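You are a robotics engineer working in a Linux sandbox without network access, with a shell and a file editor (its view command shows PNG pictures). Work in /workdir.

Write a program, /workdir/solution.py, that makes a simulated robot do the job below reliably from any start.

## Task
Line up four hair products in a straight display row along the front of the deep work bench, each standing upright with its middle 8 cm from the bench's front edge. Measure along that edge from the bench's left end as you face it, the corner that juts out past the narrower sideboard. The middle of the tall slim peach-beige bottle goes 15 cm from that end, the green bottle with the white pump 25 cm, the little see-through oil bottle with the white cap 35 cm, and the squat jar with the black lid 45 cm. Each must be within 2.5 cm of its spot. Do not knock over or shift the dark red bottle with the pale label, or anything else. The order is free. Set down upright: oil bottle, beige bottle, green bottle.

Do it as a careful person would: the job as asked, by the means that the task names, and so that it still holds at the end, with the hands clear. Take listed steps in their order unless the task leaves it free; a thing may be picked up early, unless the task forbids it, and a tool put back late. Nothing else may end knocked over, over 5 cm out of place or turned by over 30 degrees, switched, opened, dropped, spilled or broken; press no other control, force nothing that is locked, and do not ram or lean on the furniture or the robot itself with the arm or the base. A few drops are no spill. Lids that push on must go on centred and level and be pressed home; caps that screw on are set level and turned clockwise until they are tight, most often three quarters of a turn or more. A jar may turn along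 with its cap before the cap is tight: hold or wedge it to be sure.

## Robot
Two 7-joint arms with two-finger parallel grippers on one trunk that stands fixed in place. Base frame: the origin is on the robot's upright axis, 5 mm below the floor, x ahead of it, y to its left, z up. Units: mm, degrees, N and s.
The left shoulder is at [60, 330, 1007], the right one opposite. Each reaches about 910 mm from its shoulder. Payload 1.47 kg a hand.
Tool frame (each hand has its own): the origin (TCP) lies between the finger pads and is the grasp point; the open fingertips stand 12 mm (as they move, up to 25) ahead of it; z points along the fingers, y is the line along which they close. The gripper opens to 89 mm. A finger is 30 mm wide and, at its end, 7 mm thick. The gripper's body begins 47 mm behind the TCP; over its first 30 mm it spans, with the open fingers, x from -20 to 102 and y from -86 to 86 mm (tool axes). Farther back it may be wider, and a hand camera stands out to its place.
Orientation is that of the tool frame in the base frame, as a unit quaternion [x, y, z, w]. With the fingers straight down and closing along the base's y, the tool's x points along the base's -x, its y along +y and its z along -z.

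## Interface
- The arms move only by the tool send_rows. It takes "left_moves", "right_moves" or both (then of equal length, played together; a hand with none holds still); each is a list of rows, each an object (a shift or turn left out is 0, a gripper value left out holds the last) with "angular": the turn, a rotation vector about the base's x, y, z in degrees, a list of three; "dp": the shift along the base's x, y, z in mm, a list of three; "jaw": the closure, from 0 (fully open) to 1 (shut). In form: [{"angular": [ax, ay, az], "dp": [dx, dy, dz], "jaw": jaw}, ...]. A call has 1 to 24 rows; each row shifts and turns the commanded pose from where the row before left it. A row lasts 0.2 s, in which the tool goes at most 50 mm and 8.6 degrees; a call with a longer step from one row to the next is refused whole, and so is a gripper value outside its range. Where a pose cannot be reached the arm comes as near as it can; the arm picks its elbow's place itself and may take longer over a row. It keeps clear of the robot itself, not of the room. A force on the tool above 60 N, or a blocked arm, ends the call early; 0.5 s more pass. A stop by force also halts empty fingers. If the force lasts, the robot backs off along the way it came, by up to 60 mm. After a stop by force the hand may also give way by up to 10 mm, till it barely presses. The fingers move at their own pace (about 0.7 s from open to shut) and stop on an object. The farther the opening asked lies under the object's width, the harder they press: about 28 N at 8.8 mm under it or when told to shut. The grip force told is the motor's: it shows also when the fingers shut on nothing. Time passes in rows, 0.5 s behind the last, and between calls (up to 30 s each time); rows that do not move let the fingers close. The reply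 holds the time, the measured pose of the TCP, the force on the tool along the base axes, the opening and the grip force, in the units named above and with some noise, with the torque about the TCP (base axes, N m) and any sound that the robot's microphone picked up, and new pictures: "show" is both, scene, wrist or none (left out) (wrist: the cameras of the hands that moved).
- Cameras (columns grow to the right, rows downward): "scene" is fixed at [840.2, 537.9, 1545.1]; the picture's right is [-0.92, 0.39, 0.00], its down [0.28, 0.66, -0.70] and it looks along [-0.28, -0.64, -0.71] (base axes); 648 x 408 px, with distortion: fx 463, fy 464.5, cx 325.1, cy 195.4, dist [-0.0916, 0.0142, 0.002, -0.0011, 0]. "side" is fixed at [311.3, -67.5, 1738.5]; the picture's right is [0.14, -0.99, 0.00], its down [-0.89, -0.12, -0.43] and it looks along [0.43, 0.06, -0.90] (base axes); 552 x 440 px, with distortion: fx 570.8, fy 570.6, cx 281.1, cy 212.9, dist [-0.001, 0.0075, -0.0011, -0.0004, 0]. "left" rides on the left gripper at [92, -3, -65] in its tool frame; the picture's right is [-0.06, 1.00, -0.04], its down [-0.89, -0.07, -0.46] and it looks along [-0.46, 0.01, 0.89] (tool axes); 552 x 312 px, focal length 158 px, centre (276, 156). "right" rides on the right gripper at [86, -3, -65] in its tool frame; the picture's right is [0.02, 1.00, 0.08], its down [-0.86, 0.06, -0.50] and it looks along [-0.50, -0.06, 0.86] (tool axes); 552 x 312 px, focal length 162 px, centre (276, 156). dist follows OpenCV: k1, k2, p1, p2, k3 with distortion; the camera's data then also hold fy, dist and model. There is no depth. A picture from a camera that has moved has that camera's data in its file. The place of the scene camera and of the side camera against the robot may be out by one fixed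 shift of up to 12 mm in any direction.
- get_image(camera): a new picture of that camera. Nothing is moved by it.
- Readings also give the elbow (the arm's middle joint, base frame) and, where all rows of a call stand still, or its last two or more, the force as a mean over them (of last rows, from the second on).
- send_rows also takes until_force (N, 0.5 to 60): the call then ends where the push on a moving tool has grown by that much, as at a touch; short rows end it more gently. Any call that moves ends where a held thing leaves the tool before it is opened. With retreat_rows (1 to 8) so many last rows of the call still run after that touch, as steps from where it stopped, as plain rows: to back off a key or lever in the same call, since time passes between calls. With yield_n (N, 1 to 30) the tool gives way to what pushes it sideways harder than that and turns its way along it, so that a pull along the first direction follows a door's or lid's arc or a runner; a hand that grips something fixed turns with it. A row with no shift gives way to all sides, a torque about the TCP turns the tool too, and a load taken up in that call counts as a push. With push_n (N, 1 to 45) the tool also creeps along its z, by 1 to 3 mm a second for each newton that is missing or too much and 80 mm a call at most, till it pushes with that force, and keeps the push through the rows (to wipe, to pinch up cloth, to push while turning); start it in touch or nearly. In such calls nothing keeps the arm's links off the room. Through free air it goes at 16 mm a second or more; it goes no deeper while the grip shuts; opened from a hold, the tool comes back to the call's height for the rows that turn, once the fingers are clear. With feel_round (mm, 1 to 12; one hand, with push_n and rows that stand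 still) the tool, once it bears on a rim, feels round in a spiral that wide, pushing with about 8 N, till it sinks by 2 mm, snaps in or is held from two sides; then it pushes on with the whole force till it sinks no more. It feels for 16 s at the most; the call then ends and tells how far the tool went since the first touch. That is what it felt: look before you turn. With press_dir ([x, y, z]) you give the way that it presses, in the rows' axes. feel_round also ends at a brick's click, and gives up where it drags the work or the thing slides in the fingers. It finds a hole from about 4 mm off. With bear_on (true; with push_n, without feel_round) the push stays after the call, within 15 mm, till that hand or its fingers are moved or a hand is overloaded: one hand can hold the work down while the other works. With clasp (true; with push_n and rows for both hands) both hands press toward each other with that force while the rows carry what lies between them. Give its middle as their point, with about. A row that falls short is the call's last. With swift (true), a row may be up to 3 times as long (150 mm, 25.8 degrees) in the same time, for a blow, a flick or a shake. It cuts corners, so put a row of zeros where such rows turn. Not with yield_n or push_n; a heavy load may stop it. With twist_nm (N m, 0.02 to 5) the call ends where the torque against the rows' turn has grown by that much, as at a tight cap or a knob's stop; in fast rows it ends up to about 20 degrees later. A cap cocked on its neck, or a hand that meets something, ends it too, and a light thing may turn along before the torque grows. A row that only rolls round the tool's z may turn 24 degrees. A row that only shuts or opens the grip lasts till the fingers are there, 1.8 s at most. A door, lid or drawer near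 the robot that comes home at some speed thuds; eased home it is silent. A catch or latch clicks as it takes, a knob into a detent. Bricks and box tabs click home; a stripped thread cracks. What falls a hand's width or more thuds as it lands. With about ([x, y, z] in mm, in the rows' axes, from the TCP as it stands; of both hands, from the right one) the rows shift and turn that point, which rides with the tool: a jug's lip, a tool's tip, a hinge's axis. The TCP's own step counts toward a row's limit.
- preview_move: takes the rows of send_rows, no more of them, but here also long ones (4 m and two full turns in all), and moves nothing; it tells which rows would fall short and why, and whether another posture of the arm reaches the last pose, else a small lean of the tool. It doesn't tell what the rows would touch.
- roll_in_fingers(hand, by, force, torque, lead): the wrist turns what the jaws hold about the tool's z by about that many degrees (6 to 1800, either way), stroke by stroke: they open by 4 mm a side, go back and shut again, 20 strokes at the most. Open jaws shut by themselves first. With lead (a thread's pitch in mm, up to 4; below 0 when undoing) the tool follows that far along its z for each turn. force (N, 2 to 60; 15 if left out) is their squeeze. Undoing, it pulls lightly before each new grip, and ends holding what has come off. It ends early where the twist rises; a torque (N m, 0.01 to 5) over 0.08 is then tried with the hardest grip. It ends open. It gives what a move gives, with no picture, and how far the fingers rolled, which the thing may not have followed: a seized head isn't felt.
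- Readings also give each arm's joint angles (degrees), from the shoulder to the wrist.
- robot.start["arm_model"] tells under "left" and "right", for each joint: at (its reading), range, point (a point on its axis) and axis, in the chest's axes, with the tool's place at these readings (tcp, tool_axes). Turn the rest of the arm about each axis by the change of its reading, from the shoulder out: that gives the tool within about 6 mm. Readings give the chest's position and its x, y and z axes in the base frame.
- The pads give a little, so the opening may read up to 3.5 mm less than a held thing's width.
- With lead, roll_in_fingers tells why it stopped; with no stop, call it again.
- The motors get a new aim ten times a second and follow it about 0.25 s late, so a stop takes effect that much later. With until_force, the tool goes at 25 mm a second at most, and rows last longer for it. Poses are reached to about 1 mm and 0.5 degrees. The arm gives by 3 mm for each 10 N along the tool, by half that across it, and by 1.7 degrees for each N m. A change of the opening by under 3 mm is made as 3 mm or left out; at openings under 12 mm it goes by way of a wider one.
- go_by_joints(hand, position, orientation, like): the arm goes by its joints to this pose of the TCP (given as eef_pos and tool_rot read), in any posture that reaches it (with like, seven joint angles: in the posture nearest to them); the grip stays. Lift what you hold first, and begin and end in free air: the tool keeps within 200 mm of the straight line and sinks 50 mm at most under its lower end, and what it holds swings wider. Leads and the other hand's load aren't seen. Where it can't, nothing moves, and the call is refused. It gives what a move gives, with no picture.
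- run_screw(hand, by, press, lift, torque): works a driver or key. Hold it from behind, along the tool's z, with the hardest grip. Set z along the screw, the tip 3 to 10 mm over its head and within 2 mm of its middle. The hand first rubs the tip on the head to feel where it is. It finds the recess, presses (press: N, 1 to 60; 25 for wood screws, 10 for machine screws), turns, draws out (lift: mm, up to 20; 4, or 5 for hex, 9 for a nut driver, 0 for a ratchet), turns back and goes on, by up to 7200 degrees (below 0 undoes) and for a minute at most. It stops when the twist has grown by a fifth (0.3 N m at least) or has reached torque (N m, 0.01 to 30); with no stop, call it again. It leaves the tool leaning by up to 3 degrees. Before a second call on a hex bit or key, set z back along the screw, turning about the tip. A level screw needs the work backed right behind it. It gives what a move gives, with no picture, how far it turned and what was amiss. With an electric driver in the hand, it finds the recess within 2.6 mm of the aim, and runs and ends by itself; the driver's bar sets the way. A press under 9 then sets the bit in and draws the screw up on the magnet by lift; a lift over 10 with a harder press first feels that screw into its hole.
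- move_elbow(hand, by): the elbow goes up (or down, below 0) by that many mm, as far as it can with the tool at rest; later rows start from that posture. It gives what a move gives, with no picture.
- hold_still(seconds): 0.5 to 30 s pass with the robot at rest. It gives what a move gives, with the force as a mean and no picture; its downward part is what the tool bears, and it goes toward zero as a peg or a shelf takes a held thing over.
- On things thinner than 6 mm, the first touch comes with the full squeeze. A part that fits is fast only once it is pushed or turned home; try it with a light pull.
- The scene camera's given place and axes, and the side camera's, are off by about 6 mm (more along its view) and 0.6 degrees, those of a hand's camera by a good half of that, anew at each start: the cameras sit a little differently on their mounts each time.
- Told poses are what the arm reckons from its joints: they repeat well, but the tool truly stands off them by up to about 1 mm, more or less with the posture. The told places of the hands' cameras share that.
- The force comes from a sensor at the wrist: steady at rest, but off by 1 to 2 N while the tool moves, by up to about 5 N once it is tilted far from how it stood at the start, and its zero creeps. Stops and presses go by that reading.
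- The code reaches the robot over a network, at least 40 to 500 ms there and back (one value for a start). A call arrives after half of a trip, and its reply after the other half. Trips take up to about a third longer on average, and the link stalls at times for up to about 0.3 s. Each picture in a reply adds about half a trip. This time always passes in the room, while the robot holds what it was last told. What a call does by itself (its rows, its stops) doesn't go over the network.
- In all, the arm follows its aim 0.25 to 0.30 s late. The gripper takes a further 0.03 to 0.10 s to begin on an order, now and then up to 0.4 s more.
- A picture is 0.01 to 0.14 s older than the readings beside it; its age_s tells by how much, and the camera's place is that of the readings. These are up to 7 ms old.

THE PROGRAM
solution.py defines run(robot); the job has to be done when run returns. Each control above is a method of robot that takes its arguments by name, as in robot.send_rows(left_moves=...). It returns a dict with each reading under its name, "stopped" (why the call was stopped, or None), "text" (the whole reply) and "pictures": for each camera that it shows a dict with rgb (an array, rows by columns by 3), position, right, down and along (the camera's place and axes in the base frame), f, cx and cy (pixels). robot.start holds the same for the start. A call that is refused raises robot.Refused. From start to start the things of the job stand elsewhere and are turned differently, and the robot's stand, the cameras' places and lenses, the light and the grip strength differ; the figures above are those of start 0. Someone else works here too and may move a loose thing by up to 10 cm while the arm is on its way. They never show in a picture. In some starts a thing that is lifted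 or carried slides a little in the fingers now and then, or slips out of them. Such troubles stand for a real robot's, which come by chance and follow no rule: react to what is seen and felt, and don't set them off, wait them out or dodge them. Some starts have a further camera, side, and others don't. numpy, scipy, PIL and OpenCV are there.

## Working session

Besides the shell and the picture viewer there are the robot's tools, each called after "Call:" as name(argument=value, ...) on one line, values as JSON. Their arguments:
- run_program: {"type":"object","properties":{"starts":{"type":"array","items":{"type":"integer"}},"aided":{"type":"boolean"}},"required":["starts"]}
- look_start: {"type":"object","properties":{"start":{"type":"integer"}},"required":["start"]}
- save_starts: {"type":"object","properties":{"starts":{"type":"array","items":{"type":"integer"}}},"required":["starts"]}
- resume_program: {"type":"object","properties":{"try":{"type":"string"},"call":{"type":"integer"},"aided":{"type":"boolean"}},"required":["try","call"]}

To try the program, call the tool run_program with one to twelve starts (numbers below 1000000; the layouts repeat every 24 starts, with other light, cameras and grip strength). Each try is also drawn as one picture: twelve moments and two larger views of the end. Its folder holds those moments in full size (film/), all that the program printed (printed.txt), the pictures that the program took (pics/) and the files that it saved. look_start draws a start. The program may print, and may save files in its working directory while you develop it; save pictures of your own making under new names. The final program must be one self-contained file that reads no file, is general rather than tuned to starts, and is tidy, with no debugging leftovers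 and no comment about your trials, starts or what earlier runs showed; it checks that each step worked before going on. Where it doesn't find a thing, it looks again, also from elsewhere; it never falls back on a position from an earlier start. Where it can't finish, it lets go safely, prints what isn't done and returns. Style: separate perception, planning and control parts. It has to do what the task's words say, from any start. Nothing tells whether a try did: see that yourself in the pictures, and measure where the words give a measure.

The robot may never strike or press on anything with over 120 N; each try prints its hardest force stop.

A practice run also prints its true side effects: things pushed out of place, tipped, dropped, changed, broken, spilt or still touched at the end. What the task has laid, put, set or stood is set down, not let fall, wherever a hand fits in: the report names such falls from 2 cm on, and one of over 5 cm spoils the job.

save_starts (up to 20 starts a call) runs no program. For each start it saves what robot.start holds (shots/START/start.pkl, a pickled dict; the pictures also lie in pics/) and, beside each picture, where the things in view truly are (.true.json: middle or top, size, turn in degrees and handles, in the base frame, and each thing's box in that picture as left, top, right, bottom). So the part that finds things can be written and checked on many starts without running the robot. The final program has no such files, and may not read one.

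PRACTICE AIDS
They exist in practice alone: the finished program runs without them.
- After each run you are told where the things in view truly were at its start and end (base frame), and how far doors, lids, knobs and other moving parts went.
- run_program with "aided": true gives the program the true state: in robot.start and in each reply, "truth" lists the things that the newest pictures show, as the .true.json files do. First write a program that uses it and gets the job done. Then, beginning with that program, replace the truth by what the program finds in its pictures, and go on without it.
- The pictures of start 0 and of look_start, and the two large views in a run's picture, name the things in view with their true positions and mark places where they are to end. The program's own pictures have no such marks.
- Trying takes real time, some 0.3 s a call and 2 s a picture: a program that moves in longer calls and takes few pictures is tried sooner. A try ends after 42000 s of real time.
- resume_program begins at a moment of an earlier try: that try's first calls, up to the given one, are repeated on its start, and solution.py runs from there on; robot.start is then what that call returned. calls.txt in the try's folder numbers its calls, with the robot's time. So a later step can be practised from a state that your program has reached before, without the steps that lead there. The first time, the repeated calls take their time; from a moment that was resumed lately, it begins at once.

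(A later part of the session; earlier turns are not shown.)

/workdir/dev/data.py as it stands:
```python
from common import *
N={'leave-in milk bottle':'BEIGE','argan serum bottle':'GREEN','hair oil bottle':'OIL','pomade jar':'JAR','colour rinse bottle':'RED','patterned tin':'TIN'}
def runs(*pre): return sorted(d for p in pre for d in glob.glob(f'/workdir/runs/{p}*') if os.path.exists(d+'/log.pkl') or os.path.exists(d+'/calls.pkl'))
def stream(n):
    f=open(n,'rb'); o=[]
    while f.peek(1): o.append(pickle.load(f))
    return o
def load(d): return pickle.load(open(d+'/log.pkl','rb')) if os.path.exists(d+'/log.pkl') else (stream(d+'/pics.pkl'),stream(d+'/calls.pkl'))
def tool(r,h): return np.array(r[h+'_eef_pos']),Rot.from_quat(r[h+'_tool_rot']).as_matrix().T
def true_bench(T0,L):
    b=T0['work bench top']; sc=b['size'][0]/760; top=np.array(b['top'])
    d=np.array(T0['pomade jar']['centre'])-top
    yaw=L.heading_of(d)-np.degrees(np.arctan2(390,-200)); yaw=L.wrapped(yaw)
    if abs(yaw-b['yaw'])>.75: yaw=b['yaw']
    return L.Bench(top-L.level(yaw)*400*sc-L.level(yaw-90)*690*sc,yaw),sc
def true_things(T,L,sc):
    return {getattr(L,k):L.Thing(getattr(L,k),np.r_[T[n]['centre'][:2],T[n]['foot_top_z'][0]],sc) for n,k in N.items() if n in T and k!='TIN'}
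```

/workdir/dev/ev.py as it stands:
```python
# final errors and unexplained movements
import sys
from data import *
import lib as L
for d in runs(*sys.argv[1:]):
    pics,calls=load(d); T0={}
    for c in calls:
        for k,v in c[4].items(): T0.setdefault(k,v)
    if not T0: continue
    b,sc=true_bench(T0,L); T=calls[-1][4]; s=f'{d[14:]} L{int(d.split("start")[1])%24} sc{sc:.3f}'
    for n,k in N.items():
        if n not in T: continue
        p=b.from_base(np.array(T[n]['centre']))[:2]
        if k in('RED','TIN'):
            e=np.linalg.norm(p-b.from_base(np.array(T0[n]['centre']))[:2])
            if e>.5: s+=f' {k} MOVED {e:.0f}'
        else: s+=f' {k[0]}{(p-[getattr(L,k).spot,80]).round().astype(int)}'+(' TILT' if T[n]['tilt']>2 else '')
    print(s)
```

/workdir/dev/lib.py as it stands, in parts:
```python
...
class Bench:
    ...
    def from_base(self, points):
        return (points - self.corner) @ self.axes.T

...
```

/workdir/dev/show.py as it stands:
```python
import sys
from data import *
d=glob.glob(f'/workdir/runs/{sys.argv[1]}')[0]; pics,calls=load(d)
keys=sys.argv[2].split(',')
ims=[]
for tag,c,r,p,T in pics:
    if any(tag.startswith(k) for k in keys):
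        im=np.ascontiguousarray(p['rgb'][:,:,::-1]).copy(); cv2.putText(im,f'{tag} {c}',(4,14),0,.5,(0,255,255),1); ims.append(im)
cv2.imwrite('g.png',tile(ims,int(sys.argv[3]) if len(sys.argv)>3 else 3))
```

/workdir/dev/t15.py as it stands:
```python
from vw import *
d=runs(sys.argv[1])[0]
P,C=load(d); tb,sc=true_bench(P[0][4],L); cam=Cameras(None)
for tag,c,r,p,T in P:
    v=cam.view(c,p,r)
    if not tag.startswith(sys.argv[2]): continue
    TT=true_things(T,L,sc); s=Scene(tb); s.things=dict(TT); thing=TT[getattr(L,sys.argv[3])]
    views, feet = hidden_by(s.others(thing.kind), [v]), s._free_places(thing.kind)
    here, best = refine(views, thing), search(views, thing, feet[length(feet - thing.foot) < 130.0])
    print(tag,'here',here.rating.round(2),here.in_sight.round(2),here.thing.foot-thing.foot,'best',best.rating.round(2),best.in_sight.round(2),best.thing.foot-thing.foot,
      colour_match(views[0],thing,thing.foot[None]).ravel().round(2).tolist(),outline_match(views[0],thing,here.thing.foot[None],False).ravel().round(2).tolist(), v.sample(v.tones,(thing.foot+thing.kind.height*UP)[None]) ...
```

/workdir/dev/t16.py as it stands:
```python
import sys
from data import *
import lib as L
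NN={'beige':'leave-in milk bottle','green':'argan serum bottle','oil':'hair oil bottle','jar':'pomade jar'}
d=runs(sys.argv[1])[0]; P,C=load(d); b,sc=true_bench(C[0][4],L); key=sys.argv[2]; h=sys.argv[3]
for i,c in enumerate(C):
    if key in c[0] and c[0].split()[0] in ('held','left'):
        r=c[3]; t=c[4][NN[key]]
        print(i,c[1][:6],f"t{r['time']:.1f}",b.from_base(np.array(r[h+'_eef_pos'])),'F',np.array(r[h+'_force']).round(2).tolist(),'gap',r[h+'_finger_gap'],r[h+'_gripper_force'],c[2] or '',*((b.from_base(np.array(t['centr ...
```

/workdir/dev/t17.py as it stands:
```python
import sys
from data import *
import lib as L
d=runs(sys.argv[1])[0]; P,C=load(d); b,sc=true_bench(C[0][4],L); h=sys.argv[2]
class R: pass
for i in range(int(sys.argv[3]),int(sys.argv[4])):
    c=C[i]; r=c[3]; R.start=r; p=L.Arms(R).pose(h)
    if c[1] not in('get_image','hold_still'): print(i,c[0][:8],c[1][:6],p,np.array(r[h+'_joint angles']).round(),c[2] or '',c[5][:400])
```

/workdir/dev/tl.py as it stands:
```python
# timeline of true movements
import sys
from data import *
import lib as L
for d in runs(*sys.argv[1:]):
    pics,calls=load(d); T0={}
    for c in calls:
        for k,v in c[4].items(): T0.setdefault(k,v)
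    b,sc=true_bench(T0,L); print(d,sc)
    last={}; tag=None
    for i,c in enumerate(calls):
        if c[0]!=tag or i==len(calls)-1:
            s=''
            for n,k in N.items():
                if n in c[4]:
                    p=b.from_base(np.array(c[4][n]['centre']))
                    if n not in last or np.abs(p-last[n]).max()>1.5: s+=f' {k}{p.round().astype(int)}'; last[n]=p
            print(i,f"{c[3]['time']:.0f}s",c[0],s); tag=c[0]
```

Call:
run_program(starts=[1201,1203,1204,1206,1207,1208,1215,1217,1219,1220,1221,1222], aided=true)

```text
start 1201: the program ran to its end; ended at 322 s after 147 calls; force stops 0; side effects: none; picture: runs/016_start1201/film.png
truly, at the start (base frame, mm): pomade jar middle [763.0, 70.0, 835.0], turned 0.0 degrees; work bench top top [960.0, -322.0, 805.0], turned 0.0 degrees; hair oil bottle middle [693.0, -155.0, 853.0], turned 126.0 degrees; leave-in milk bottle middle [681.0, 153.0, 895.0], turned 170.0 degrees; argan serum bottle middle [772.0, 173.0, 894.0], turned -12.0 degrees; colour rinse bottle middle [632.0, -299.0, 879.0], turned -125.0 degrees; colour rinse bottle cap middle [632.0, -299.0, 946.0], turned -125.0 degrees; hair oil bottle cap middle [693.0, -155.0, 896.0], turned 126.0 degrees; leave-in milk bottle cap middle [681.0, 153.0, 971.0], turned 170.0 degrees; pomade jar lid middle [763.0, 70.0, 861.0], turned 0.0 degrees; argan serum pump middle [770.0, 167.0, 1003.0], slid to -0.0 (shut 0.0, open 13.0)
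truly, at the end (base frame, mm): pomade jar middle [645.0, -79.0, 835.0], turned -31.0 degrees; work bench top top [960.0, -322.0, 805.0], turned 0.0 degrees; hair oil bottle middle [644.0, 20.0, 853.0], turned 131.0 degrees; leave-in milk bottle middle [647.0, 223.0, 895.0], turned 175.0 degrees; argan serum bottle middle [646.0, 121.0, 894.0], turned -24.0 degrees; colour rinse bottle middle [632.0, -299.0, 879.0], turned -125.0 degrees; colour rinse bottle cap middle [632.0, -299.0, 946.0], turned -125.0 degrees; leave-in milk bottle cap middle [647.0, 223.0, 971.0], turned 175.0 degrees; argan serum pump middle [644.0, 116.0, 1003.0], slid to -0.0 (shut 0.0, open 13.0)
truly, parts that move: argan serum pump slides from 0 (shut) to 13 (open) mm: -0 at the start, -0 to -0 on the way, -0 at the end; wig turns from 0 (shut) to 360 (open) degrees: -0 at the start, -0 to -0 on the way, -0 at the end; bench first drawer slides from 0 (shut) to 370 (open) mm: 0 at the start, 0 to 0 on the way, 0 at the end
bei r40 36>42 c0; jar r35 30>0 c1; oil l58 -48>-42 c2; gre r30 54>42 c2; Done: the beige bottle stands 3 mm from its spot.
Done: the green bottle stands 3 mm from its spot.
Done: the oil bottle stands 2 mm from its spot.
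Done: the jar stands 3 mm from its spot.
311s 245MB

start 1203: the program ran to its end; ended at 269 s after 153 calls; force stops 0; side effects: none; picture: runs/016_start1203/film.png
truly, at the start (base frame, mm): pomade jar middle [798.0, 25.0, 833.0], turned -3.0 degrees; work bench top top [977.0, -367.0, 803.0], turned -3.0 degrees; hair oil bottle middle [758.0, -301.0, 851.0], turned -1.0 degrees; leave-in milk bottle middle [681.0, 88.0, 892.0], turned -135.0 degrees; argan serum bottle middle [822.0, 118.0, 891.0], turned 169.0 degrees; colour rinse bottle middle [663.0, -286.0, 876.0], turned -127.0 degrees; colour rinse bottle cap middle [663.0, -286.0, 942.0], turned -127.0 degrees; leave-in milk bottle cap middle [681.0, 88.0, 966.0], turned -135.0 degrees; hair oil bottle cap middle [758.0, -301.0, 892.0], turned -1.0 degrees; pomade jar lid middle [798.0, 25.0, 859.0], turned -3.0 degrees
truly, at the end (base frame, mm): pomade jar middle [674.0, -125.0, 833.0], turned -9.0 degrees; work bench top top [977.0, -367.0, 803.0], turned -3.0 degrees; hair oil bottle middle [681.0, -24.0, 851.0], turned 11.0 degrees; leave-in milk bottle middle [689.0, 176.0, 892.0], turned -128.0 degrees; argan serum bottle middle [685.0, 77.0, 891.0], turned 162.0 degrees; colour rinse bottle middle [663.0, -286.0, 876.0], turned -127.0 degrees; colour rinse bottle cap middle [663.0, -286.0, 942.0], turned -127.0 degrees; leave-in milk bottle cap middle [689.0, 176.0, 966.0], turned -128.0 degrees
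truly, parts that move: argan serum pump slides from 0 (shut) to 13 (open) mm: -0 at the start, -0 to -0 on the way, -0 at the end; wig turns from 0 (shut) to 360 (open) degrees: 0 at the start, 0 to 0 on the way, 0 at the end; bench first drawer slides from 0 (shut) to 364 (open) mm: 0 at the start, 0 to 0 on the way, 0 at the end
bei r40 36>42 c0; jar r35 30>24 c0; oil r66c 18>30 c16; gre r30 42>36 c3; Done: the beige bottle stands 1 mm from its spot.
Done: the green bottle stands 2 mm from its spot.
Done: the oil bottle stands 2 mm from its spot.
Done: the jar stands 1 mm from its spot.
288s 246MB

start 1204: the program ran to its end; ended at 343 s after 181 calls; force stops 0; side effects: none; picture: runs/016_start1204/film.png
truly, at the start (base frame, mm): pomade jar middle [763.0, 10.0, 847.0], turned -5.0 degrees; work bench top top [930.0, -395.0, 817.0], turned -5.0 degrees; hair oil bottle middle [694.0, -283.0, 865.0], turned 36.0 degrees; leave-in milk bottle middle [725.0, -133.0, 907.0], turned -137.0 degrees; argan serum bottle middle [739.0, 169.0, 906.0], turned 23.0 degrees; colour rinse bottle middle [607.0, -370.0, 891.0], turned -112.0 degrees; colour rinse bottle cap middle [607.0, -370.0, 957.0], turned -112.0 degrees; leave-in milk bottle cap middle [725.0, -133.0, 982.0], turned -137.0 degrees; hair oil bottle cap middle [694.0, -283.0, 907.0], turned 36.0 degrees; argan serum pump middle [741.0, 163.0, 1015.0], slid to -0.0 (shut 0.0, open 13.0); pomade jar lid middle [763.0, 10.0, 873.0], turned -5.0 degrees; left nape hair section middle [866.0, -369.0, 1089.0], its own corners [[861.0, -396.0, 1200.0], [883.0, -349.0, 1200.0], [875.0, -345.0, 976.0], [856.0, -393.0, 976.0]], 8% lying open
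truly, at the end (base frame, mm): pomade jar middle [631.0, -129.0, 847.0], turned -11.0 degrees; work bench top top [930.0, -395.0, 817.0], turned -5.0 degrees; hair oil bottle middle [639.0, -31.0, 865.0], turned 77.0 degrees; leave-in milk bottle middle [657.0, 168.0, 907.0], turned -127.0 degrees; argan serum bottle middle [650.0, 71.0, 906.0], turned 25.0 degrees; colour rinse bottle middle [607.0, -370.0, 891.0], turned -112.0 degrees; colour rinse bottle cap middle [607.0, -370.0, 957.0], turned -112.0 degrees; leave-in milk bottle cap middle [657.0, 168.0, 982.0], turned -127.0 degrees; argan serum pump middle [653.0, 66.0, 1015.0], slid to -0.0 (shut 0.0, open 13.0)
truly, parts that move: argan serum pump slides from 0 (shut) to 13 (open) mm: -0 at the start, -0 to -0 on the way, -0 at the end; wig turns from 0 (shut) to 360 (open) degrees: -0 at the start, -0 to -0 on the way, -0 at the end; fourth sectioning clip jaw turns from 0 (shut) to 27 (open) degrees: -0 at the start, -0 to -0 on the way, -0 at the end
bei l40 -30>-6 c1; jar r45 30>24 c0; oil r66 12>54 c2; gre r30 42>42 c1; bei l50 0>-12 c0; Done: the beige bottle stands 2 mm from its spot.
Done: the green bottle stands 3 mm from its spot.
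Done: the oil bottle stands 2 mm from its spot.
Done: the jar stands 1 mm from its spot.
448s 255MB

start 1206: the program ran to its end; ended at 339 s after 185 calls; force stops 0; side effects: none; picture: runs/016_start1206/film.png
truly, at the start (base frame, mm): pomade jar middle [771.0, 12.0, 835.0], turned -5.0 degrees; work bench top top [935.0, -395.0, 805.0], turned -5.0 degrees; hair oil bottle middle [746.0, -348.0, 853.0], turned -5.0 degrees; leave-in milk bottle middle [745.0, -90.0, 895.0], turned 127.0 degrees; argan serum bottle middle [835.0, 246.0, 894.0], turned -121.0 degrees; colour rinse bottle middle [635.0, -210.0, 879.0], turned -155.0 degrees; colour rinse bottle cap middle [635.0, -210.0, 946.0], turned -155.0 degrees; argan serum pump middle [830.0, 249.0, 1003.0], slid to -0.0 (shut 0.0, open 13.0); pomade jar lid middle [771.0, 12.0, 861.0], turned -5.0 degrees; leave-in milk bottle cap middle [745.0, -90.0, 971.0], turned 127.0 degrees
truly, at the end (base frame, mm): pomade jar middle [638.0, -129.0, 835.0], turned -29.0 degrees; work bench top top [935.0, -395.0, 805.0], turned -5.0 degrees; hair oil bottle middle [647.0, -29.0, 853.0], turned 30.0 degrees; leave-in milk bottle middle [663.0, 171.0, 895.0], turned -173.0 degrees; argan serum bottle middle [656.0, 70.0, 894.0], turned -139.0 degrees; colour rinse bottle middle [635.0, -210.0, 879.0], turned -155.0 degrees; colour rinse bottle cap middle [635.0, -210.0, 946.0], turned -155.0 degrees; leave-in milk bottle cap middle [663.0, 171.0, 971.0], turned -173.0 degrees; argan serum pump middle [652.0, 75.0, 1003.0], slid to -0.0 (shut 0.0, open 13.0)
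truly, parts that move: argan serum pump slides from 0 (shut) to 13 (open) mm: -0 at the start, -0 to -0 on the way, -0 at the end; wig turns from 0 (shut) to 360 (open) degrees: -0 at the start, -0 to -0 on the way, -0 at the end; bench first drawer slides from 0 (shut) to 370 (open) mm: 0 at the start, 0 to 0 on the way, 0 at the end
jar l35 -24>-48 c1; bei l40 -24>-12 c0; oil r66 12>48 c3; gre l30 0>-18 c1; bei l20 -60>-12 c3; Done: the beige bottle stands 2 mm from its spot.
Done: the green bottle stands 1 mm from its spot.
Done: the oil bottle stands 1 mm from its spot.
Done: the jar stands 1 mm from its spot.
436s 256MB

start 1207: the program ran to its end; ended at 346 s after 189 calls; force stops 0; side effects: none; picture: runs/016_start1207/film.png
truly, at the start (base frame, mm): pomade jar middle [759.0, 31.0, 827.0], turned -2.0 degrees; work bench top top [944.0, -358.0, 797.0], turned -2.0 degrees; hair oil bottle middle [655.0, -345.0, 844.0], turned -139.0 degrees; leave-in milk bottle middle [673.0, 69.0, 886.0], turned 96.0 degrees; argan serum bottle middle [796.0, 269.0, 885.0], turned 5.0 degrees; colour rinse bottle middle [614.0, -278.0, 870.0], turned 5.0 degrees; leave-in milk bottle cap middle [673.0, 69.0, 960.0], turned 96.0 degrees; colour rinse bottle cap middle [614.0, -278.0, 935.0], turned 5.0 degrees; argan serum pump middle [797.0, 263.0, 992.0], slid to -0.0 (shut 0.0, open 13.0); pomade jar lid middle [759.0, 31.0, 852.0], turned -2.0 degrees; hair oil bottle cap middle [655.0, -345.0, 886.0], turned -139.0 degrees
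truly, at the end (base frame, mm): pomade jar middle [642.0, -118.0, 827.0], turned -13.0 degrees; work bench top top [944.0, -358.0, 797.0], turned -2.0 degrees; hair oil bottle middle [645.0, -19.0, 844.0], turned -79.0 degrees; leave-in milk bottle middle [649.0, 181.0, 886.0], turned 130.0 degrees; argan serum bottle middle [645.0, 79.0, 885.0], turned -7.0 degrees; colour rinse bottle middle [614.0, -278.0, 870.0], turned 5.0 degrees; colour rinse bottle cap middle [614.0, -278.0, 935.0], turned 5.0 degrees; leave-in milk bottle cap middle [649.0, 181.0, 960.0], turned 130.0 degrees
truly, parts that move: argan serum pump slides from 0 (shut) to 13 (open) mm: -0 at the start, -0 to -0 on the way, -0 at the end; tenth roller clip jaw turns from 0 (shut) to 30 (open) degrees: -0 at the start, -0 to -0 on the way, -0 at the end; thirteenth roller clip jaw turns from 0 (shut) to 30 (open) degrees: -0 at the start, -0 to -0 on the way, -0 at the end; seventh roller clip jaw turns from 0 (shut) to 30 (open) degrees: -0 at the start, -0 to -0 on the way, -0 at the end; fifth roller clip jaw turns from 0 (shut) to 30 (open) degrees: -0 at the start, -0 to -0 on the way, -0 at the end; wig turns from 0 (shut) to 360 (open) degrees: 0 at the start, 0 to 0 on the way, 0 at the end
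bei l50 -18>-12 c0; The beige bottle has slid in the fingers; taking it anew.
jar r45 30>18 c0; oil r80c -36>24 c13; gre l30 -6>-18 c1; bei l20 -48>-12 c2; Done: the beige bottle stands 1 mm from its spot.
Done: the green bottle stands 1 mm from its spot.
Done: the oil bottle stands 2 mm from its spot.
Done: the jar stands 4 mm from its spot.
468s 255MB

start 1208: the program ran to its end; ended at 293 s after 168 calls; force stops 0; side effects: none; picture: runs/016_start1208/film.png
truly, at the start (base frame, mm): pomade jar middle [786.0, 74.0, 845.0], turned 3.0 degrees; work bench top top [1005.0, -306.0, 815.0], turned 3.0 degrees; hair oil bottle middle [684.0, -284.0, 863.0], turned 127.0 degrees; leave-in milk bottle middle [713.0, 160.0, 905.0], turned 106.0 degrees; argan serum bottle middle [613.0, 129.0, 904.0], turned 174.0 degrees; colour rinse bottle middle [714.0, -203.0, 889.0], turned 4.0 degrees; argan serum pump middle [613.0, 135.0, 1013.0], slid to -0.0 (shut 0.0, open 13.0); leave-in milk bottle cap middle [713.0, 160.0, 980.0], turned 106.0 degrees; colour rinse bottle cap middle [714.0, -203.0, 955.0], turned 4.0 degrees; hair oil bottle cap middle [684.0, -284.0, 905.0], turned 127.0 degrees
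truly, at the end (base frame, mm): pomade jar middle [677.0, -83.0, 845.0], turned -16.0 degrees; work bench top top [1005.0, -306.0, 815.0], turned 3.0 degrees; hair oil bottle middle [671.0, 17.0, 863.0], turned 139.0 degrees; leave-in milk bottle middle [664.0, 217.0, 905.0], turned 148.0 degrees; argan serum bottle middle [668.0, 117.0, 904.0], turned 174.0 degrees; colour rinse bottle middle [714.0, -203.0, 889.0], turned 4.0 degrees; leave-in milk bottle cap middle [664.0, 217.0, 980.0], turned 148.0 degrees; argan serum pump middle [669.0, 123.0, 1013.0], slid to -0.0 (shut 0.0, open 13.0)
truly, parts that move: argan serum pump slides from 0 (shut) to 13 (open) mm: -0 at the start, -0 to -0 on the way, -0 at the end; bench first drawer slides from 0 (shut) to 370 (open) mm: 0 at the start, 0 to 0 on the way, 0 at the end; wig turns from 0 (shut) to 360 (open) degrees: -0 at the start, -0 to -0 on the way, -0 at the end
bei l20 -78>-36 c5; Looking again: the jar is not where it was.
jar r35 36>18 c1; oil r66c 12>24 c8; gre r30 36>36 c1; Done: the beige bottle stands 2 mm from its spot.
Done: the green bottle stands 2 mm from its spot.
Done: the oil bottle stands 2 mm from its spot.
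Done: the jar stands 3 mm from its spot.
318s 247MB

start 1215: the program ran to its end; ended at 336 s after 165 calls; force stops 0; side effects: none; picture: runs/016_start1215/film.png
truly, at the start (base frame, mm): pomade jar middle [764.0, 59.0, 850.0], turned 4.0 degrees; work bench top top [993.0, -314.0, 820.0], turned 4.0 degrees; hair oil bottle middle [686.0, -332.0, 868.0], turned -149.0 degrees; leave-in milk bottle middle [800.0, -31.0, 910.0], turned -5.0 degrees; argan serum bottle middle [733.0, 158.0, 909.0], turned 41.0 degrees; colour rinse bottle middle [684.0, -222.0, 894.0], turned 55.0 degrees; colour rinse bottle cap middle [684.0, -222.0, 960.0], turned 55.0 degrees; argan serum pump middle [737.0, 154.0, 1018.0], slid to -0.0 (shut 0.0, open 13.0); hair oil bottle cap middle [686.0, -332.0, 910.0], turned -149.0 degrees
truly, at the end (base frame, mm): pomade jar middle [655.0, -106.0, 850.0], turned -14.0 degrees; work bench top top [993.0, -314.0, 820.0], turned 4.0 degrees; hair oil bottle middle [647.0, -6.0, 868.0], turned -113.0 degrees; leave-in milk bottle middle [632.0, 194.0, 910.0], turned 13.0 degrees; argan serum bottle middle [642.0, 95.0, 909.0], turned 13.0 degrees; colour rinse bottle middle [684.0, -222.0, 894.0], turned 55.0 degrees; leave-in milk bottle cap middle [632.0, 194.0, 985.0], turned 13.0 degrees; argan serum pump middle [644.0, 89.0, 1018.0], slid to -0.0 (shut 0.0, open 13.0); colour rinse bottle cap middle [684.0, -222.0, 960.0], turned 55.0 degrees
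truly, parts that move: argan serum pump slides from 0 (shut) to 13 (open) mm: -0 at the start, -0 to -0 on the way, -0 at the end; wig turns from 0 (shut) to 360 (open) degrees: -0 at the start, -0 to -0 on the way, -0 at the end; bench first drawer slides from 0 (shut) to 370 (open) mm: 0 at the start, 0 to 0 on the way, 0 at the end
bei r50 18>36 c1; jar r35 30>12 c1; oil r66 12>48 c3; gre r30 60>36 c2; REFUSED go_by_joints survey it found no way there; nothing moved
Done: the beige bottle stands 2 mm from its spot.
Done: the green bottle stands 1 mm from its spot.
Done: the oil bottle stands 4 mm from its spot.
Done: the jar stands 3 mm from its spot.
361s 245MB

start 1217: the program ran to its end; ended at 358 s after 198 calls; force stops 0; side effects: none; picture: runs/016_start1217/film.png
truly, at the start (base frame, mm): pomade jar middle [755.0, 70.0, 855.0], turned 0.0 degrees; work bench top top [956.0, -320.0, 825.0], turned 0.0 degrees; hair oil bottle middle [763.0, -353.0, 873.0], turned 113.0 degrees; leave-in milk bottle middle [752.0, -101.0, 915.0], turned 96.0 degrees; argan serum bottle middle [786.0, 176.0, 914.0], turned 150.0 degrees; colour rinse bottle middle [630.0, -253.0, 899.0], turned -101.0 degrees; colour rinse bottle cap middle [630.0, -253.0, 965.0], turned -101.0 degrees; argan serum pump middle [789.0, 181.0, 1023.0], slid to -0.0 (shut 0.0, open 13.0); leave-in milk bottle cap middle [752.0, -101.0, 990.0], turned 96.0 degrees; pomade jar lid middle [755.0, 70.0, 881.0], turned 0.0 degrees
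truly, at the end (base frame, mm): pomade jar middle [634.0, -76.0, 855.0], turned -6.0 degrees; work bench top top [956.0, -320.0, 825.0], turned 0.0 degrees; hair oil bottle middle [634.0, 23.0, 873.0], turned 178.0 degrees; leave-in milk bottle middle [633.0, 224.0, 915.0], turned 111.0 degrees; argan serum bottle middle [635.0, 124.0, 914.0], turned 150.0 degrees; colour rinse bottle middle [630.0, -253.0, 899.0], turned -101.0 degrees; leave-in milk bottle cap middle [633.0, 224.0, 990.0], turned 111.0 degrees; colour rinse bottle cap middle [630.0, -253.0, 965.0], turned -101.0 degrees; argan serum pump middle [638.0, 129.0, 1023.0], slid to -0.0 (shut 0.0, open 13.0)
truly, parts that move: argan serum pump slides from 0 (shut) to 13 (open) mm: -0 at the start, -0 to -0 on the way, -0 at the end; thirteenth roller clip jaw turns from 0 (shut) to 30 (open) degrees: -0 at the start, -0 to -0 on the way, -0 at the end; wig turns from 0 (shut) to 360 (open) degrees: -0 at the start, -0 to -0 on the way, -0 at the end; bench first drawer slides from 0 (shut) to 370 (open) mm: 0 at the start, 0 to 0 on the way, 0 at the end; tenth roller clip jaw turns from 0 (shut) to 30 (open) degrees: -0 at the start, -0 to -0 on the way, -0 at the end; seventh roller clip jaw turns from 0 (shut) to 30 (open) degrees: -0 at the start, -0 to -0 on the way, -0 at the end
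bei l30 -30>-12 c1; Looking again: the jar is not where it was.
bei r40 42>42 c0; jar r35 30>24 c0; oil r66 -12>54 c3; gre r30 36>36 c3; Done: the beige bottle stands 2 mm from its spot.
Done: the green bottle stands 1 mm from its spot.
Done: the oil bottle stands 3 mm from its spot.
Done: the jar stands 3 mm from its spot.
393s 247MB

start 1219: the program ran to its end; ended at 442 s after 208 calls; force stops 0; side effects: none; picture: runs/016_start1219/film.png
truly, at the start (base frame, mm): pomade jar middle [789.0, 5.0, 854.0], turned -5.0 degrees; work bench top top [951.0, -402.0, 824.0], turned -5.0 degrees; hair oil bottle middle [792.0, -271.0, 872.0], turned 168.0 degrees; leave-in milk bottle middle [737.0, -104.0, 914.0], turned 50.0 degrees; argan serum bottle middle [848.0, 229.0, 913.0], turned 43.0 degrees; colour rinse bottle middle [638.0, -276.0, 898.0], turned -55.0 degrees; colour rinse bottle cap middle [638.0, -276.0, 965.0], turned -55.0 degrees; leave-in milk bottle cap middle [737.0, -104.0, 990.0], turned 50.0 degrees
truly, at the end (base frame, mm): pomade jar middle [658.0, -134.0, 854.0], turned 1.0 degrees; work bench top top [951.0, -402.0, 824.0], turned -5.0 degrees; hair oil bottle middle [666.0, -34.0, 872.0], turned -174.0 degrees; leave-in milk bottle middle [685.0, 165.0, 914.0], turned 67.0 degrees; argan serum bottle middle [682.0, 65.0, 913.0], turned 40.0 degrees; colour rinse bottle middle [638.0, -276.0, 898.0], turned -55.0 degrees; colour rinse bottle cap middle [638.0, -276.0, 965.0], turned -55.0 degrees; leave-in milk bottle cap middle [685.0, 165.0, 990.0], turned 67.0 degrees
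truly, parts that move: argan serum pump slides from 0 (shut) to 13 (open) mm: -0 at the start, -0 to -0 on the way, -0 at the end; wig turns from 0 (shut) to 360 (open) degrees: -0 at the start, -0 to -0 on the way, -0 at the end
jar l45 -24>-18 c1; gre l30 -6>-18 c1; The green bottle has slid in the fingers; taking it anew.
bei r40 24>42 c1; gre r30 30>36 c0; The green bottle has slid in the fingers; taking it anew.
The green bottle has slid in the fingers; taking it anew.
oil r66 6>24 c3; Done: the beige bottle stands 2 mm from its spot.
Done: the green bottle stands 7 mm from its spot.
Done: the oil bottle stands 1 mm from its spot.
Done: the jar stands 1 mm from its spot.
451s 256MB

start 1220: the program ran to its end; ended at 361 s after 192 calls; force stops 0; side effects: none; picture: runs/016_start1220/film.png
truly, at the start (base frame, mm): pomade jar middle [837.0, 24.0, 855.0], turned -3.0 degrees; work bench top top [1017.0, -376.0, 825.0], turned -3.0 degrees; hair oil bottle middle [670.0, -345.0, 873.0], turned 140.0 degrees; leave-in milk bottle middle [798.0, -54.0, 915.0], turned 61.0 degrees; argan serum bottle middle [781.0, 255.0, 914.0], turned -118.0 degrees; colour rinse bottle middle [697.0, -231.0, 899.0], turned -146.0 degrees; colour rinse bottle cap middle [697.0, -231.0, 965.0], turned -146.0 degrees; hair oil bottle cap middle [670.0, -345.0, 915.0], turned 140.0 degrees; argan serum pump middle [776.0, 258.0, 1023.0], slid to -0.0 (shut 0.0, open 13.0)
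truly, at the end (base frame, mm): pomade jar middle [711.0, -121.0, 855.0], turned -15.0 degrees; work bench top top [1017.0, -376.0, 825.0], turned -3.0 degrees; hair oil bottle middle [718.0, -19.0, 873.0], turned 140.0 degrees; leave-in milk bottle middle [727.0, 179.0, 915.0], turned 131.0 degrees; argan serum bottle middle [723.0, 78.0, 914.0], turned -130.0 degrees; colour rinse bottle middle [697.0, -231.0, 899.0], turned -146.0 degrees; colour rinse bottle cap middle [697.0, -231.0, 965.0], turned -146.0 degrees
truly, parts that move: argan serum pump slides from 0 (shut) to 13 (open) mm: -0 at the start, -0 to -0 on the way, -0 at the end; wig turns from 0 (shut) to 360 (open) degrees: -0 at the start, -0 to -0 on the way, -0 at the end; bench first drawer slides from 0 (shut) to 370 (open) mm: 0 at the start, 0 to 0 on the way, 0 at the end
bei l20 -18>36 c5; jar l35 -18>-30 c1; oil r58 0>0 c3; gre l30 -6>-18 c0; bei l20 -24>-6 c1; Done: the beige bottle stands 1 mm from its spot.
Done: the green bottle stands 2 mm from its spot.
Done: the oil bottle stands 2 mm from its spot.
Done: the jar stands 1 mm from its spot.
463s 250MB

start 1221: the program ran to its end; ended at 360 s after 191 calls; force stops 0; side effects: none; picture: runs/016_start1221/film.png
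truly, at the start (base frame, mm): pomade jar middle [793.0, 56.0, 841.0], turned 0.0 degrees; work bench top top [990.0, -335.0, 811.0], turned 0.0 degrees; hair oil bottle middle [754.0, -335.0, 859.0], turned 9.0 degrees; leave-in milk bottle middle [787.0, -187.0, 901.0], turned -68.0 degrees; argan serum bottle middle [814.0, 322.0, 900.0], turned -128.0 degrees; colour rinse bottle middle [631.0, -405.0, 885.0], turned -156.0 degrees; colour rinse bottle cap middle [631.0, -405.0, 951.0], turned -156.0 degrees
truly, at the end (base frame, mm): pomade jar middle [673.0, -95.0, 841.0], turned -7.0 degrees; work bench top top [990.0, -335.0, 811.0], turned 0.0 degrees; hair oil bottle middle [673.0, 4.0, 859.0], turned 51.0 degrees; leave-in milk bottle middle [675.0, 207.0, 901.0], turned -32.0 degrees; argan serum bottle middle [675.0, 107.0, 900.0], turned -146.0 degrees; colour rinse bottle middle [631.0, -405.0, 885.0], turned -156.0 degrees; colour rinse bottle cap middle [631.0, -405.0, 951.0], turned -156.0 degrees; leave-in milk bottle cap middle [675.0, 207.0, 976.0], turned -32.0 degrees; argan serum pump middle [672.0, 112.0, 1009.0], slid to -0.0 (shut 0.0, open 13.0)
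truly, parts that move: argan serum pump slides from 0 (shut) to 13 (open) mm: -0 at the start, -0 to -0 on the way, -0 at the end; bench first drawer slides from 0 (shut) to 370 (open) mm: 0 at the start, 0 to 0 on the way, 0 at the end; wig turns from 0 (shut) to 360 (open) degrees: -0 at the start, -0 to -0 on the way, -0 at the end; tenth roller clip jaw turns from 0 (shut) to 30 (open) degrees: -0 at the start, -0 to -0 on the way, -0 at the end; seventh roller clip jaw turns from 0 (shut) to 30 (open) degrees: -0 at the start, -0 to -0 on the way, -0 at the end
bei l20 -30>-12 c4; jar r35 30>24 c0; oil r66 6>48 c2; gre l30 0>-18 c1; bei l30 -30>-12 c1; Done: the beige bottle stands 2 mm from its spot.
Done: the green bottle stands 2 mm from its spot.
Done: the oil bottle stands 2 mm from its spot.
Done: the jar stands 1 mm from its spot.
456s 254MB

start 1222: the program ran to its end; ended at 429 s after 228 calls; force stops 0; side effects: none; picture: runs/016_start1222/film.png
truly, at the start (base frame, mm): pomade jar middle [793.0, 66.0, 839.0], turned 3.0 degrees; work bench top top [1011.0, -314.0, 809.0], turned 3.0 degrees; hair oil bottle middle [719.0, -234.0, 857.0], turned -64.0 degrees; leave-in milk bottle middle [808.0, -43.0, 899.0], turned 3.0 degrees; argan serum bottle middle [732.0, 241.0, 898.0], turned -8.0 degrees; colour rinse bottle middle [718.0, -342.0, 883.0], turned -98.0 degrees; argan serum pump middle [731.0, 235.0, 1007.0], slid to -0.0 (shut 0.0, open 13.0); hair oil bottle cap middle [719.0, -234.0, 899.0], turned -64.0 degrees
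truly, at the end (base frame, mm): pomade jar middle [681.0, -92.0, 839.0], turned -10.0 degrees; work bench top top [1011.0, -314.0, 809.0], turned 3.0 degrees; hair oil bottle middle [675.0, 8.0, 857.0], turned -28.0 degrees; leave-in milk bottle middle [670.0, 209.0, 899.0], turned 15.0 degrees; argan serum bottle middle [674.0, 110.0, 898.0], turned -6.0 degrees; colour rinse bottle middle [718.0, -342.0, 883.0], turned -98.0 degrees; leave-in milk bottle cap middle [670.0, 209.0, 974.0], turned 15.0 degrees; argan serum pump middle [673.0, 104.0, 1007.0], slid to -0.0 (shut 0.0, open 13.0); colour rinse bottle cap middle [718.0, -342.0, 949.0], turned -98.0 degrees
truly, parts that move: argan serum pump slides from 0 (shut) to 13 (open) mm: -0 at the start, -0 to -0 on the way, -0 at the end; wig turns from 0 (shut) to 360 (open) degrees: -0 at the start, -0 to -0 on the way, -0 at the end; bench first drawer slides from 0 (shut) to 370 (open) mm: 0 at the start, 0 to 0 on the way, 0 at the end
gre l20 -12>-18 c3; Looking again: the green bottle was jolted on its way.
gre r30 24>12 c0; jar l45 -24>-36 c0; bei l20 -24>-12 c1; gre r30 12>30 c1; oil r66 -18>18 c3; Done: the beige bottle stands 3 mm from its spot.
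Done: the green bottle stands 2 mm from its spot.
Done: the oil bottle stands 2 mm from its spot.
Done: the jar stands 2 mm from its spot.
447s 261MB
```

```bash
cd /workdir/dev; cat >> ev.py <<'E'
    last={}
    for i,c in enumerate(calls):
        for n,k in N.items():
            if n not in c[4]: continue
            p=b.from_base(np.array(c[4][n]['centre'])); mine=k!='TIN' and getattr(L,k).name in c[0] and c[0].split()[0] in('held','left')
            if n in last and np.abs(p-last[n][0]).max()>2 and not mine: print('    ',i,c[0],k,last[n][0],'->',p)
            if c[4][n]['tilt']>2 and c[4][n]['tilt']!=last[n][1]: print('    ',i,c[0],k,'tilt',c[4][n]['tilt'])
            last[n]=p,c[4][n]['tilt']
E
python ev.py 016; python ev.py 015 | grep -B1 "^  "; python tl.py 016_start1208 016_start1217 | grep -B2 "survey" | grep -v "^--" | cut -c1-100; python t16.py 016_start1222 green left | cut -c1-130 | head -14
```

```text
016_start1201 L1 sc1.000 B[-2  3] G[0 2] O[1 1] J[0 3]
016_start1203 L3 sc0.984 B[0 1] G[-1  2] O[0 2] J[1 0]
016_start1204 L4 sc1.000 B[1 1] G[-1  2] O[1 0] J[0 0]
016_start1206 L6 sc1.000 B[ 1 -2] G[2 0] O[2 0] J[2 0]
016_start1207 L7 sc0.983 B[-2  2] G[0 1] O[-2  4] J[-3  4]
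016_start1208 L8 sc1.000 B[1 5] G[1 4] O[1 2] J[1 3]
016_start1215 L15 sc1.000 B[ 6 -1] G[5 1] O[ 6 -1] J[ 7 -1]
016_start1217 L17 sc1.000 B[-5 -2] G[-5  0] O[-4 -1] J[-5 -2]
016_start1219 L19 sc1.000 B[1 1] G[1 8] O[1 1] J[1 3]
016_start1220 L20 sc1.000 B[1 2] G[2 3] O[-1  3] J[1 1]
016_start1221 L21 sc1.000 B[0 1] G[0 2] O[3 1] J[2 1]
016_start1222 L22 sc1.000 B[2 4] G[1 3] O[ 3 -1] J[3 1]
015_start1216 L16 sc1.000 B[-2  0] G[-2  4] O[-1  2] J[1 4]
     79 held jar JAR tilt 3
0 0s start  BEIGE[210 131  90] GREEN[236  30  89] OIL[652  80  48] JAR[300 200  30] RED[573 114  74]
1 2s rest 
9 24s survey 
36 67s held beige bottle 
42 79s left beige bottle  BEIGE[151  84  90]
46 92s survey 
139 250s held green bottle 
145 261s left green bottle  GREEN[251  84  89]
150 270s survey 
0 0s start  BEIGE[471 196  90] GREEN[194 231  89] OIL[723 207  48] JAR[300 200  30] RED[622  74  74]
1 2s rest 
9 24s survey 
36 69s held beige bottle 
48 96s left beige bottle  BEIGE[210 101  90]
52 107s survey 
166 303s held green bottle 
175 322s left green bottle  GREEN[245  79  89]
180 333s survey 
35 hold_s t71.7 [120.5 138.3 124.1] F [-0.5, 0.8, -0.1] gap 86.1 0.1 
36 send_r t74.0 [120.9 138.1 124.5] F [-0.9, 1.0, 0.3] gap 58.3 18.6 
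37 send_r t75.5 [120.6 138.5 136. ] F [-0.6, 1.1, -1.5] gap 58.3 18.6 
38 hold_s t77.1 [120.7 138.5 135.9] F [-0.5, 0.9, -1.6] gap 58.3 18.5 
39 send_r t81.5 [204.5 135.  136.3] F [-0.3, 0.1, -1.0] gap 58.3 18.0 
40 get_im t81.5 [204.5 135.  136.3] F [-0.3, 0.1, -1.0] gap 58.3 18.0  [205.5 144.5 101. ] 0
41 hold_s t83.4 [204.4 134.9 136.6] F [-0.4, 1.0, -1.6] gap 58.3 18.3 
42 send_r t88.7 [304.8  96.5 136.7] F [-0.5, 0.9, -1.5] gap 58.3 19.0 
43 get_im t88.7 [304.8  96.5 136.7] F [-0.5, 0.9, -1.5] gap 58.3 19.0  [306.8 105.7 101. ] 0
44 hold_s t90.6 [304.7  96.4 136.7] F [-0.4, 1.1, -1.3] gap 58.3 18.6 
45 send_r t92.2 [304.6  96.8 128.9] F [-0.4, 1.0, -1.4] gap 58.3 19.0 
46 send_r t93.4 [304.6  95.8 137.2] F [-0.7, 0.9, -1.5] gap 58.3 18.7 
47 send_r t97.1 [369.8 115.6 136.3] F [-0.6, 0.7, -1.4] gap 58.3 18.6 
48 get_im t97.1 [369.8 115.6 136.3] F [-0.6, 0.7, -1.4] gap 58.3 18.6  [369.8 125.7 100. ] 0
```

```bash
cd /workdir/dev; python t16.py 016_start1222 green left | cut -c1-130 | sed -n 15,22p; python t15.py 016_start1208 'left bei' JAR;  python t15.py 016_start1208 'held bei' JAR; python t15.py 016_start1217 'held bei' JAR; python show.py 016_start1208 "held bei,left bei" 3; cp g.png g_0.png; python show.py 016_start1217 "held bei" 3; python -c "
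import cv2,numpy as np
a,b=cv2.imread('g_0.png'),cv2.imread('g.png'); cv2.imwrite('g.png',np.vstack([a[:312],b[:312]]))"; python t17.py 016_start1215 right 140 160 | cut -c1-130
```

```text
49 hold_s t99.0 [369.9 115.6 136.1] F [-0.7, 0.9, -1.5] gap 58.3 17.9 
50 send_r t101.9 [369.7 115.4 124.6] F [-0.6, 1.0, 0.5] gap 58.3 18.0 stopped in row 12 (left hand): the force on the tool changed
51 send_r t103.9 [369.7 115.4 124.4] F [-0.7, 1.2, -0.2] gap 77.7 0.1 
52 send_r t107.5 [346.4  32.1 206.7] F [-0.4, 1.0, -0.1] gap 77.7 0.0 
53 send_r t110.9 [336.9  -1.4 327.2] F [-0.3, 1.0, -0.3] gap 77.7 0.1 
80 hold_s t155.7 [  17.9 -180.   461.3] F [-0.4, 0.8, -0.2] gap 77.7 0.0 
81 send_r t157.9 [  17.9 -180.   461.3] F [-0.3, 0.8, -0.1] gap 77.7 0.2 
82 send_r t159.3 [  17.9 -179.9  461.3] F [-0.4, 0.7, -0.1] gap 77.7 0.1 
141 left gre send_r [635.   90.6 952.7  40.2  30. ] [  7.  36.  42. 110.  34. -25. -50.] stopped in row 7 (right hand): the force 
142 left gre send_r [634.8  90.3 952.7  40.1  30.1] [  7.  36.  42. 110.  33. -24. -50.]  
143 left gre send_r [589.5  51.2 979.9  40.6  29.8] [ -8.  26.  54. 125.  28. -26. -43.]  
145 left gre send_r [ 552.7   19.5 1147.4   40.4   34.9] [-29. -14.  62. 119.  51.  18. -44.]  
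146 survey go_by_ [ 399.7 -330.4 1269.8   -9.7   48.2] [  8. -49.  -1. 124. -13.  66.  18.]  
147 survey send_r [ 399.8 -330.1 1270.2  -10.2   48.1] [  8. -49.  -0. 123. -13.  66.  19.]  
149 survey go_by_ [ 399.8 -330.1 1270.1  -10.2   48.1] [  8. -49.  -0. 123. -13.  66.  19.]  
150 survey send_r [ 399.8 -330.1 1270.2  -10.2   48.1] [  8. -49.  -0. 123. -13.  66.  19.]  
152 survey send_r [ 399.9 -330.1 1270.1  -10.2   48.3] [  8. -49.  -0. 123. -13.  66.  19.]  
153 survey go_by_ [ 399.8 -330.  1270.1  -10.2   48.1] [  8. -49.  -0. 123. -13.  66.  19.]  
154 survey go_by_ [ 595.1 -123.1 1145.3   12.5   48.2] [ 21.  -9.   2. 116. -12.  33.  18.]  
156 survey go_by_ [ 659.6 -314.  1145.7    3.    47.7] [  0.  -5.   1. 112.   3.  31.  -3.]  
157 survey send_r [ 679.7 -315.4 1145.8    3.    48.4] [  0.  -1.   1. 107.   2.  32.  -3.]  
159 survey send_r [ 659.9 -317.5 1146.     3.    48.4] [  0.  -5.   1. 111.   2.  32.  -4.]  Traceback (most recent call last):
  File "/workdir/dev/t15.py", line 11, in <module>
    colour_match(views[0],thing,thing.foot[None]).ravel().round(2).tolist(),outline_match(views[0],thing,here.thing.foot[None],False).ravel().round(2).tolist(), v.sample(v.tones,(thing.foot+thing.kind.height*UP)[None])[0].round(2).tolist())
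                                                                                                                                                                 ~~~~~~~~^^^^^^^^^^^^^^^^^^^^^^^^^^^^^^^^^^^^^^^^^^^^^^^^^
  File "/workdir/dev/lib.py", line 326, in sample
    values = cv2.remap(image, padded, None, cv2.INTER_LINEAR).reshape(-1, *image.shape[2:])
             ~~~~~~~~~^^^^^^^^^^^^^^^^^^^^^^^^^^^^^^^^^^^^^^^
cv2.error: OpenCV(4.12.0) /io/opencv/modules/imgproc/src/imgwarp.cpp:1807: error: (-215:Assertion failed) ifunc != 0 in function 'remap'

Traceback (most recent call last):
  File "/workdir/dev/t15.py", line 11, in <module>
    colour_match(views[0],thing,thing.foot[None]).ravel().round(2).tolist(),outline_match(views[0],thing,here.thing.foot[None],False).ravel().round(2).tolist(), v.sample(v.tones,(thing.foot+thing.kind.height*UP)[None])[0].round(2).tolist())
                                                                                                                                                                 ~~~~~~~~^^^^^^^^^^^^^^^^^^^^^^^^^^^^^^^^^^^^^^^^^^^^^^^^^
  File "/workdir/dev/lib.py", line 326, in sample
    values = cv2.remap(image, padded, None, cv2.INTER_LINEAR).reshape(-1, *image.shape[2:])
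             ~~~~~~~~~^^^^^^^^^^^^^^^^^^^^^^^^^^^^^^^^^^^^^^^
cv2.error: OpenCV(4.12.0) /io/opencv/modules/imgproc/src/imgwarp.cpp:1807: error: (-215:Assertion failed) ifunc != 0 in function 'remap'
```

View /workdir/dev/g.png

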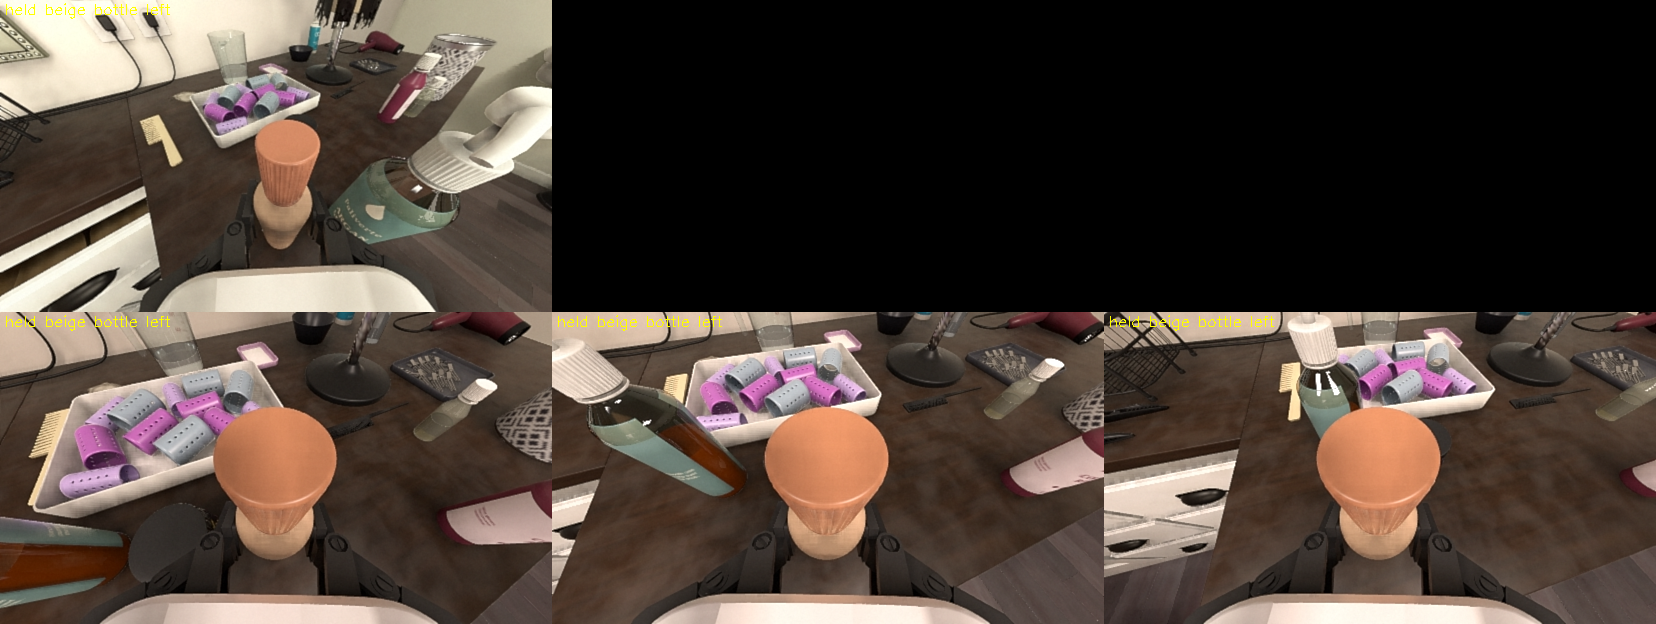

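```bash
cd /workdir/dev; python - <<'E'
from data import *
import re
P,C=load(runs('016_start1222')[0]); print(C[47][3]['text'][:1500])
for d in runs('016','015'):
    P,C=load(d)
    for i,c in enumerate(C):
        t=c[3]['text'].split('\n')[0] if 'text' in c[3] else ''
        if c[1]=='send_rows' and not c[2] and ('short' in c[3]['text'] or 'limit' in c[3]['text']): print(d[-13:],i,c[0],[l[:170] for l in c[3]['text'].split('\n') if 'short' in l or 'limit' in l])
E
python t17.py 016_start1222 left 27 50 | cut -c1-130;  python t17.py 016_start1215 left 146 154 | cut -c1-130
```

```text
time: 97.1
left_eef_pos: [711.9, -7.5, 945.3]
left_tool_rot: [0.814, -0.093, 0.57, 0.065]
left_force: [-0.6, 0.7, -1.4]
left_wrist_torque: [-0.03, -0.04, -0.07]
left_finger_gap: 58.3
left_gripper_force: 18.6
left_joint angles: [175.4, -82.4, -93.4, 88.3, 27.9, -70.5, -93.9]
left_elbow: [353.9, 301.1, 1043.0]
left hand out of reach, approached as far as the arm can: row 6 (row 6: joint 1 at its end (1 is at the shoulder); short by 14.0 mm and 0.0 degrees)
right_eef_pos: [399.8, -330.1, 1270.2]
right_tool_rot: [0.93, -0.081, 0.356, 0.03]
right_force: [-0.7, -0.3, 0.3]
right_wrist_torque: [0.04, -0.05, 0.04]
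right_finger_gap: 88.7
right_gripper_force: 0.0
right_joint angles: [8.0, -49.2, -0.5, 123.5, -13.1, 65.7, 18.6]
right_elbow: [-126.0, -357.0, 1237.9]
left joints allow a turn about the tool's z of: [80.0, -270.0]
chest position: [0.2, 0.0, 1007.1]
chest axes: [[1.0, 0.0, 0.0], [0.0, 1.0, 0.0], [0.0, 0.0, 1.0]]
016_start1222 47 held green bottle ['left hand out of reach, approached as far as the arm can: row 6 (row 6: joint 1 at its end (1 is at the shoulder); short by 14.0 mm and 0.0 degrees)']
27 over gre send_r [ 399.8  330.1 1270.2  -25.1   42.1] [-21. -49.   1. 125.  35.  70. -48.]  
28 over gre go_by_ [ 609.9  261.1 1136.4   -9.5   35.1] [ -8. -17.  16. 132.  26.  10. -22.]  
30 near gre previe [ 609.9  261.1 1136.4   -9.5   35.1] [ -8. -17.  16. 132.  26.  10. -22.]  every row is in reach
31 near gre send_r [663.  252.2 957.7  -9.1  20. ] [ 139.  -34. -123.  137.   14.  -51.  -35.]  
33 at green send_r [722.9 242.6 933.   -9.3  20. ] [ 149.  -44. -130.  123.   15.  -48.  -40.]  
36 held gre send_r [722.7 242.2 933.5  -9.2  19.9] [ 148.  -44. -130.  123.   14.  -48.  -40.]  
37 held gre send_r [723.  242.5 945.   -9.1  19.9] [ 148.  -42. -129.  123.   16.  -47.  -40.]  
39 held gre send_r [723.5 158.5 945.3 -10.5  19.9] [ 162.  -44. -131.  117.   26.  -50.  -44.]  
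42 held gre send_r [689.7  56.5 945.7 -11.7  20.2] [ 172.  -52. -123.  110.   37.  -59.  -58.]  
45 held gre send_r [690.   56.7 937.9 -11.6  20.2] [ 172.  -53. -123.  110.   36.  -60.  -57.]  
46 held gre send_r [689.   56.7 946.2 -11.7  20.2] [ 172.  -52. -123.  110.   37.  -60.  -58.]  
47 held gre send_r [711.9  -7.5 945.3 -13.   20. ] [175. -82. -93.  88.  28. -70. -94.]  
146 survey go_by_ [ 399.9  329.9 1269.7  -25.    41.9] [ -53.  -22.   15.   96. -132.  -81.  120.]  
147 survey send_r [ 581.2  310.8 1145.4    1.3   48.1] [-110.  -13.   98.   86. -158.  -51.  167.]  
149 survey go_by_ [ 628.4  107.  1145.4   -7.6   47.8] [ -6.  -2.  30. 108. -17.  35.  27.]  
150 survey send_r [ 658.   110.6 1145.6   -7.9   48.3] [ -6.   4.  30. 102. -19.  36.  26.]  
152 survey send_r [ 627.5  107.4 1145.6   -7.8   48.2] [ -6.  -2.  30. 108. -17.  35.  26.]  
153 survey go_by_ [ 399.6  329.8 1269.9  -25.    42. ] [ -55.  -22.   16.   96. -132.  -82.  120.]  
```

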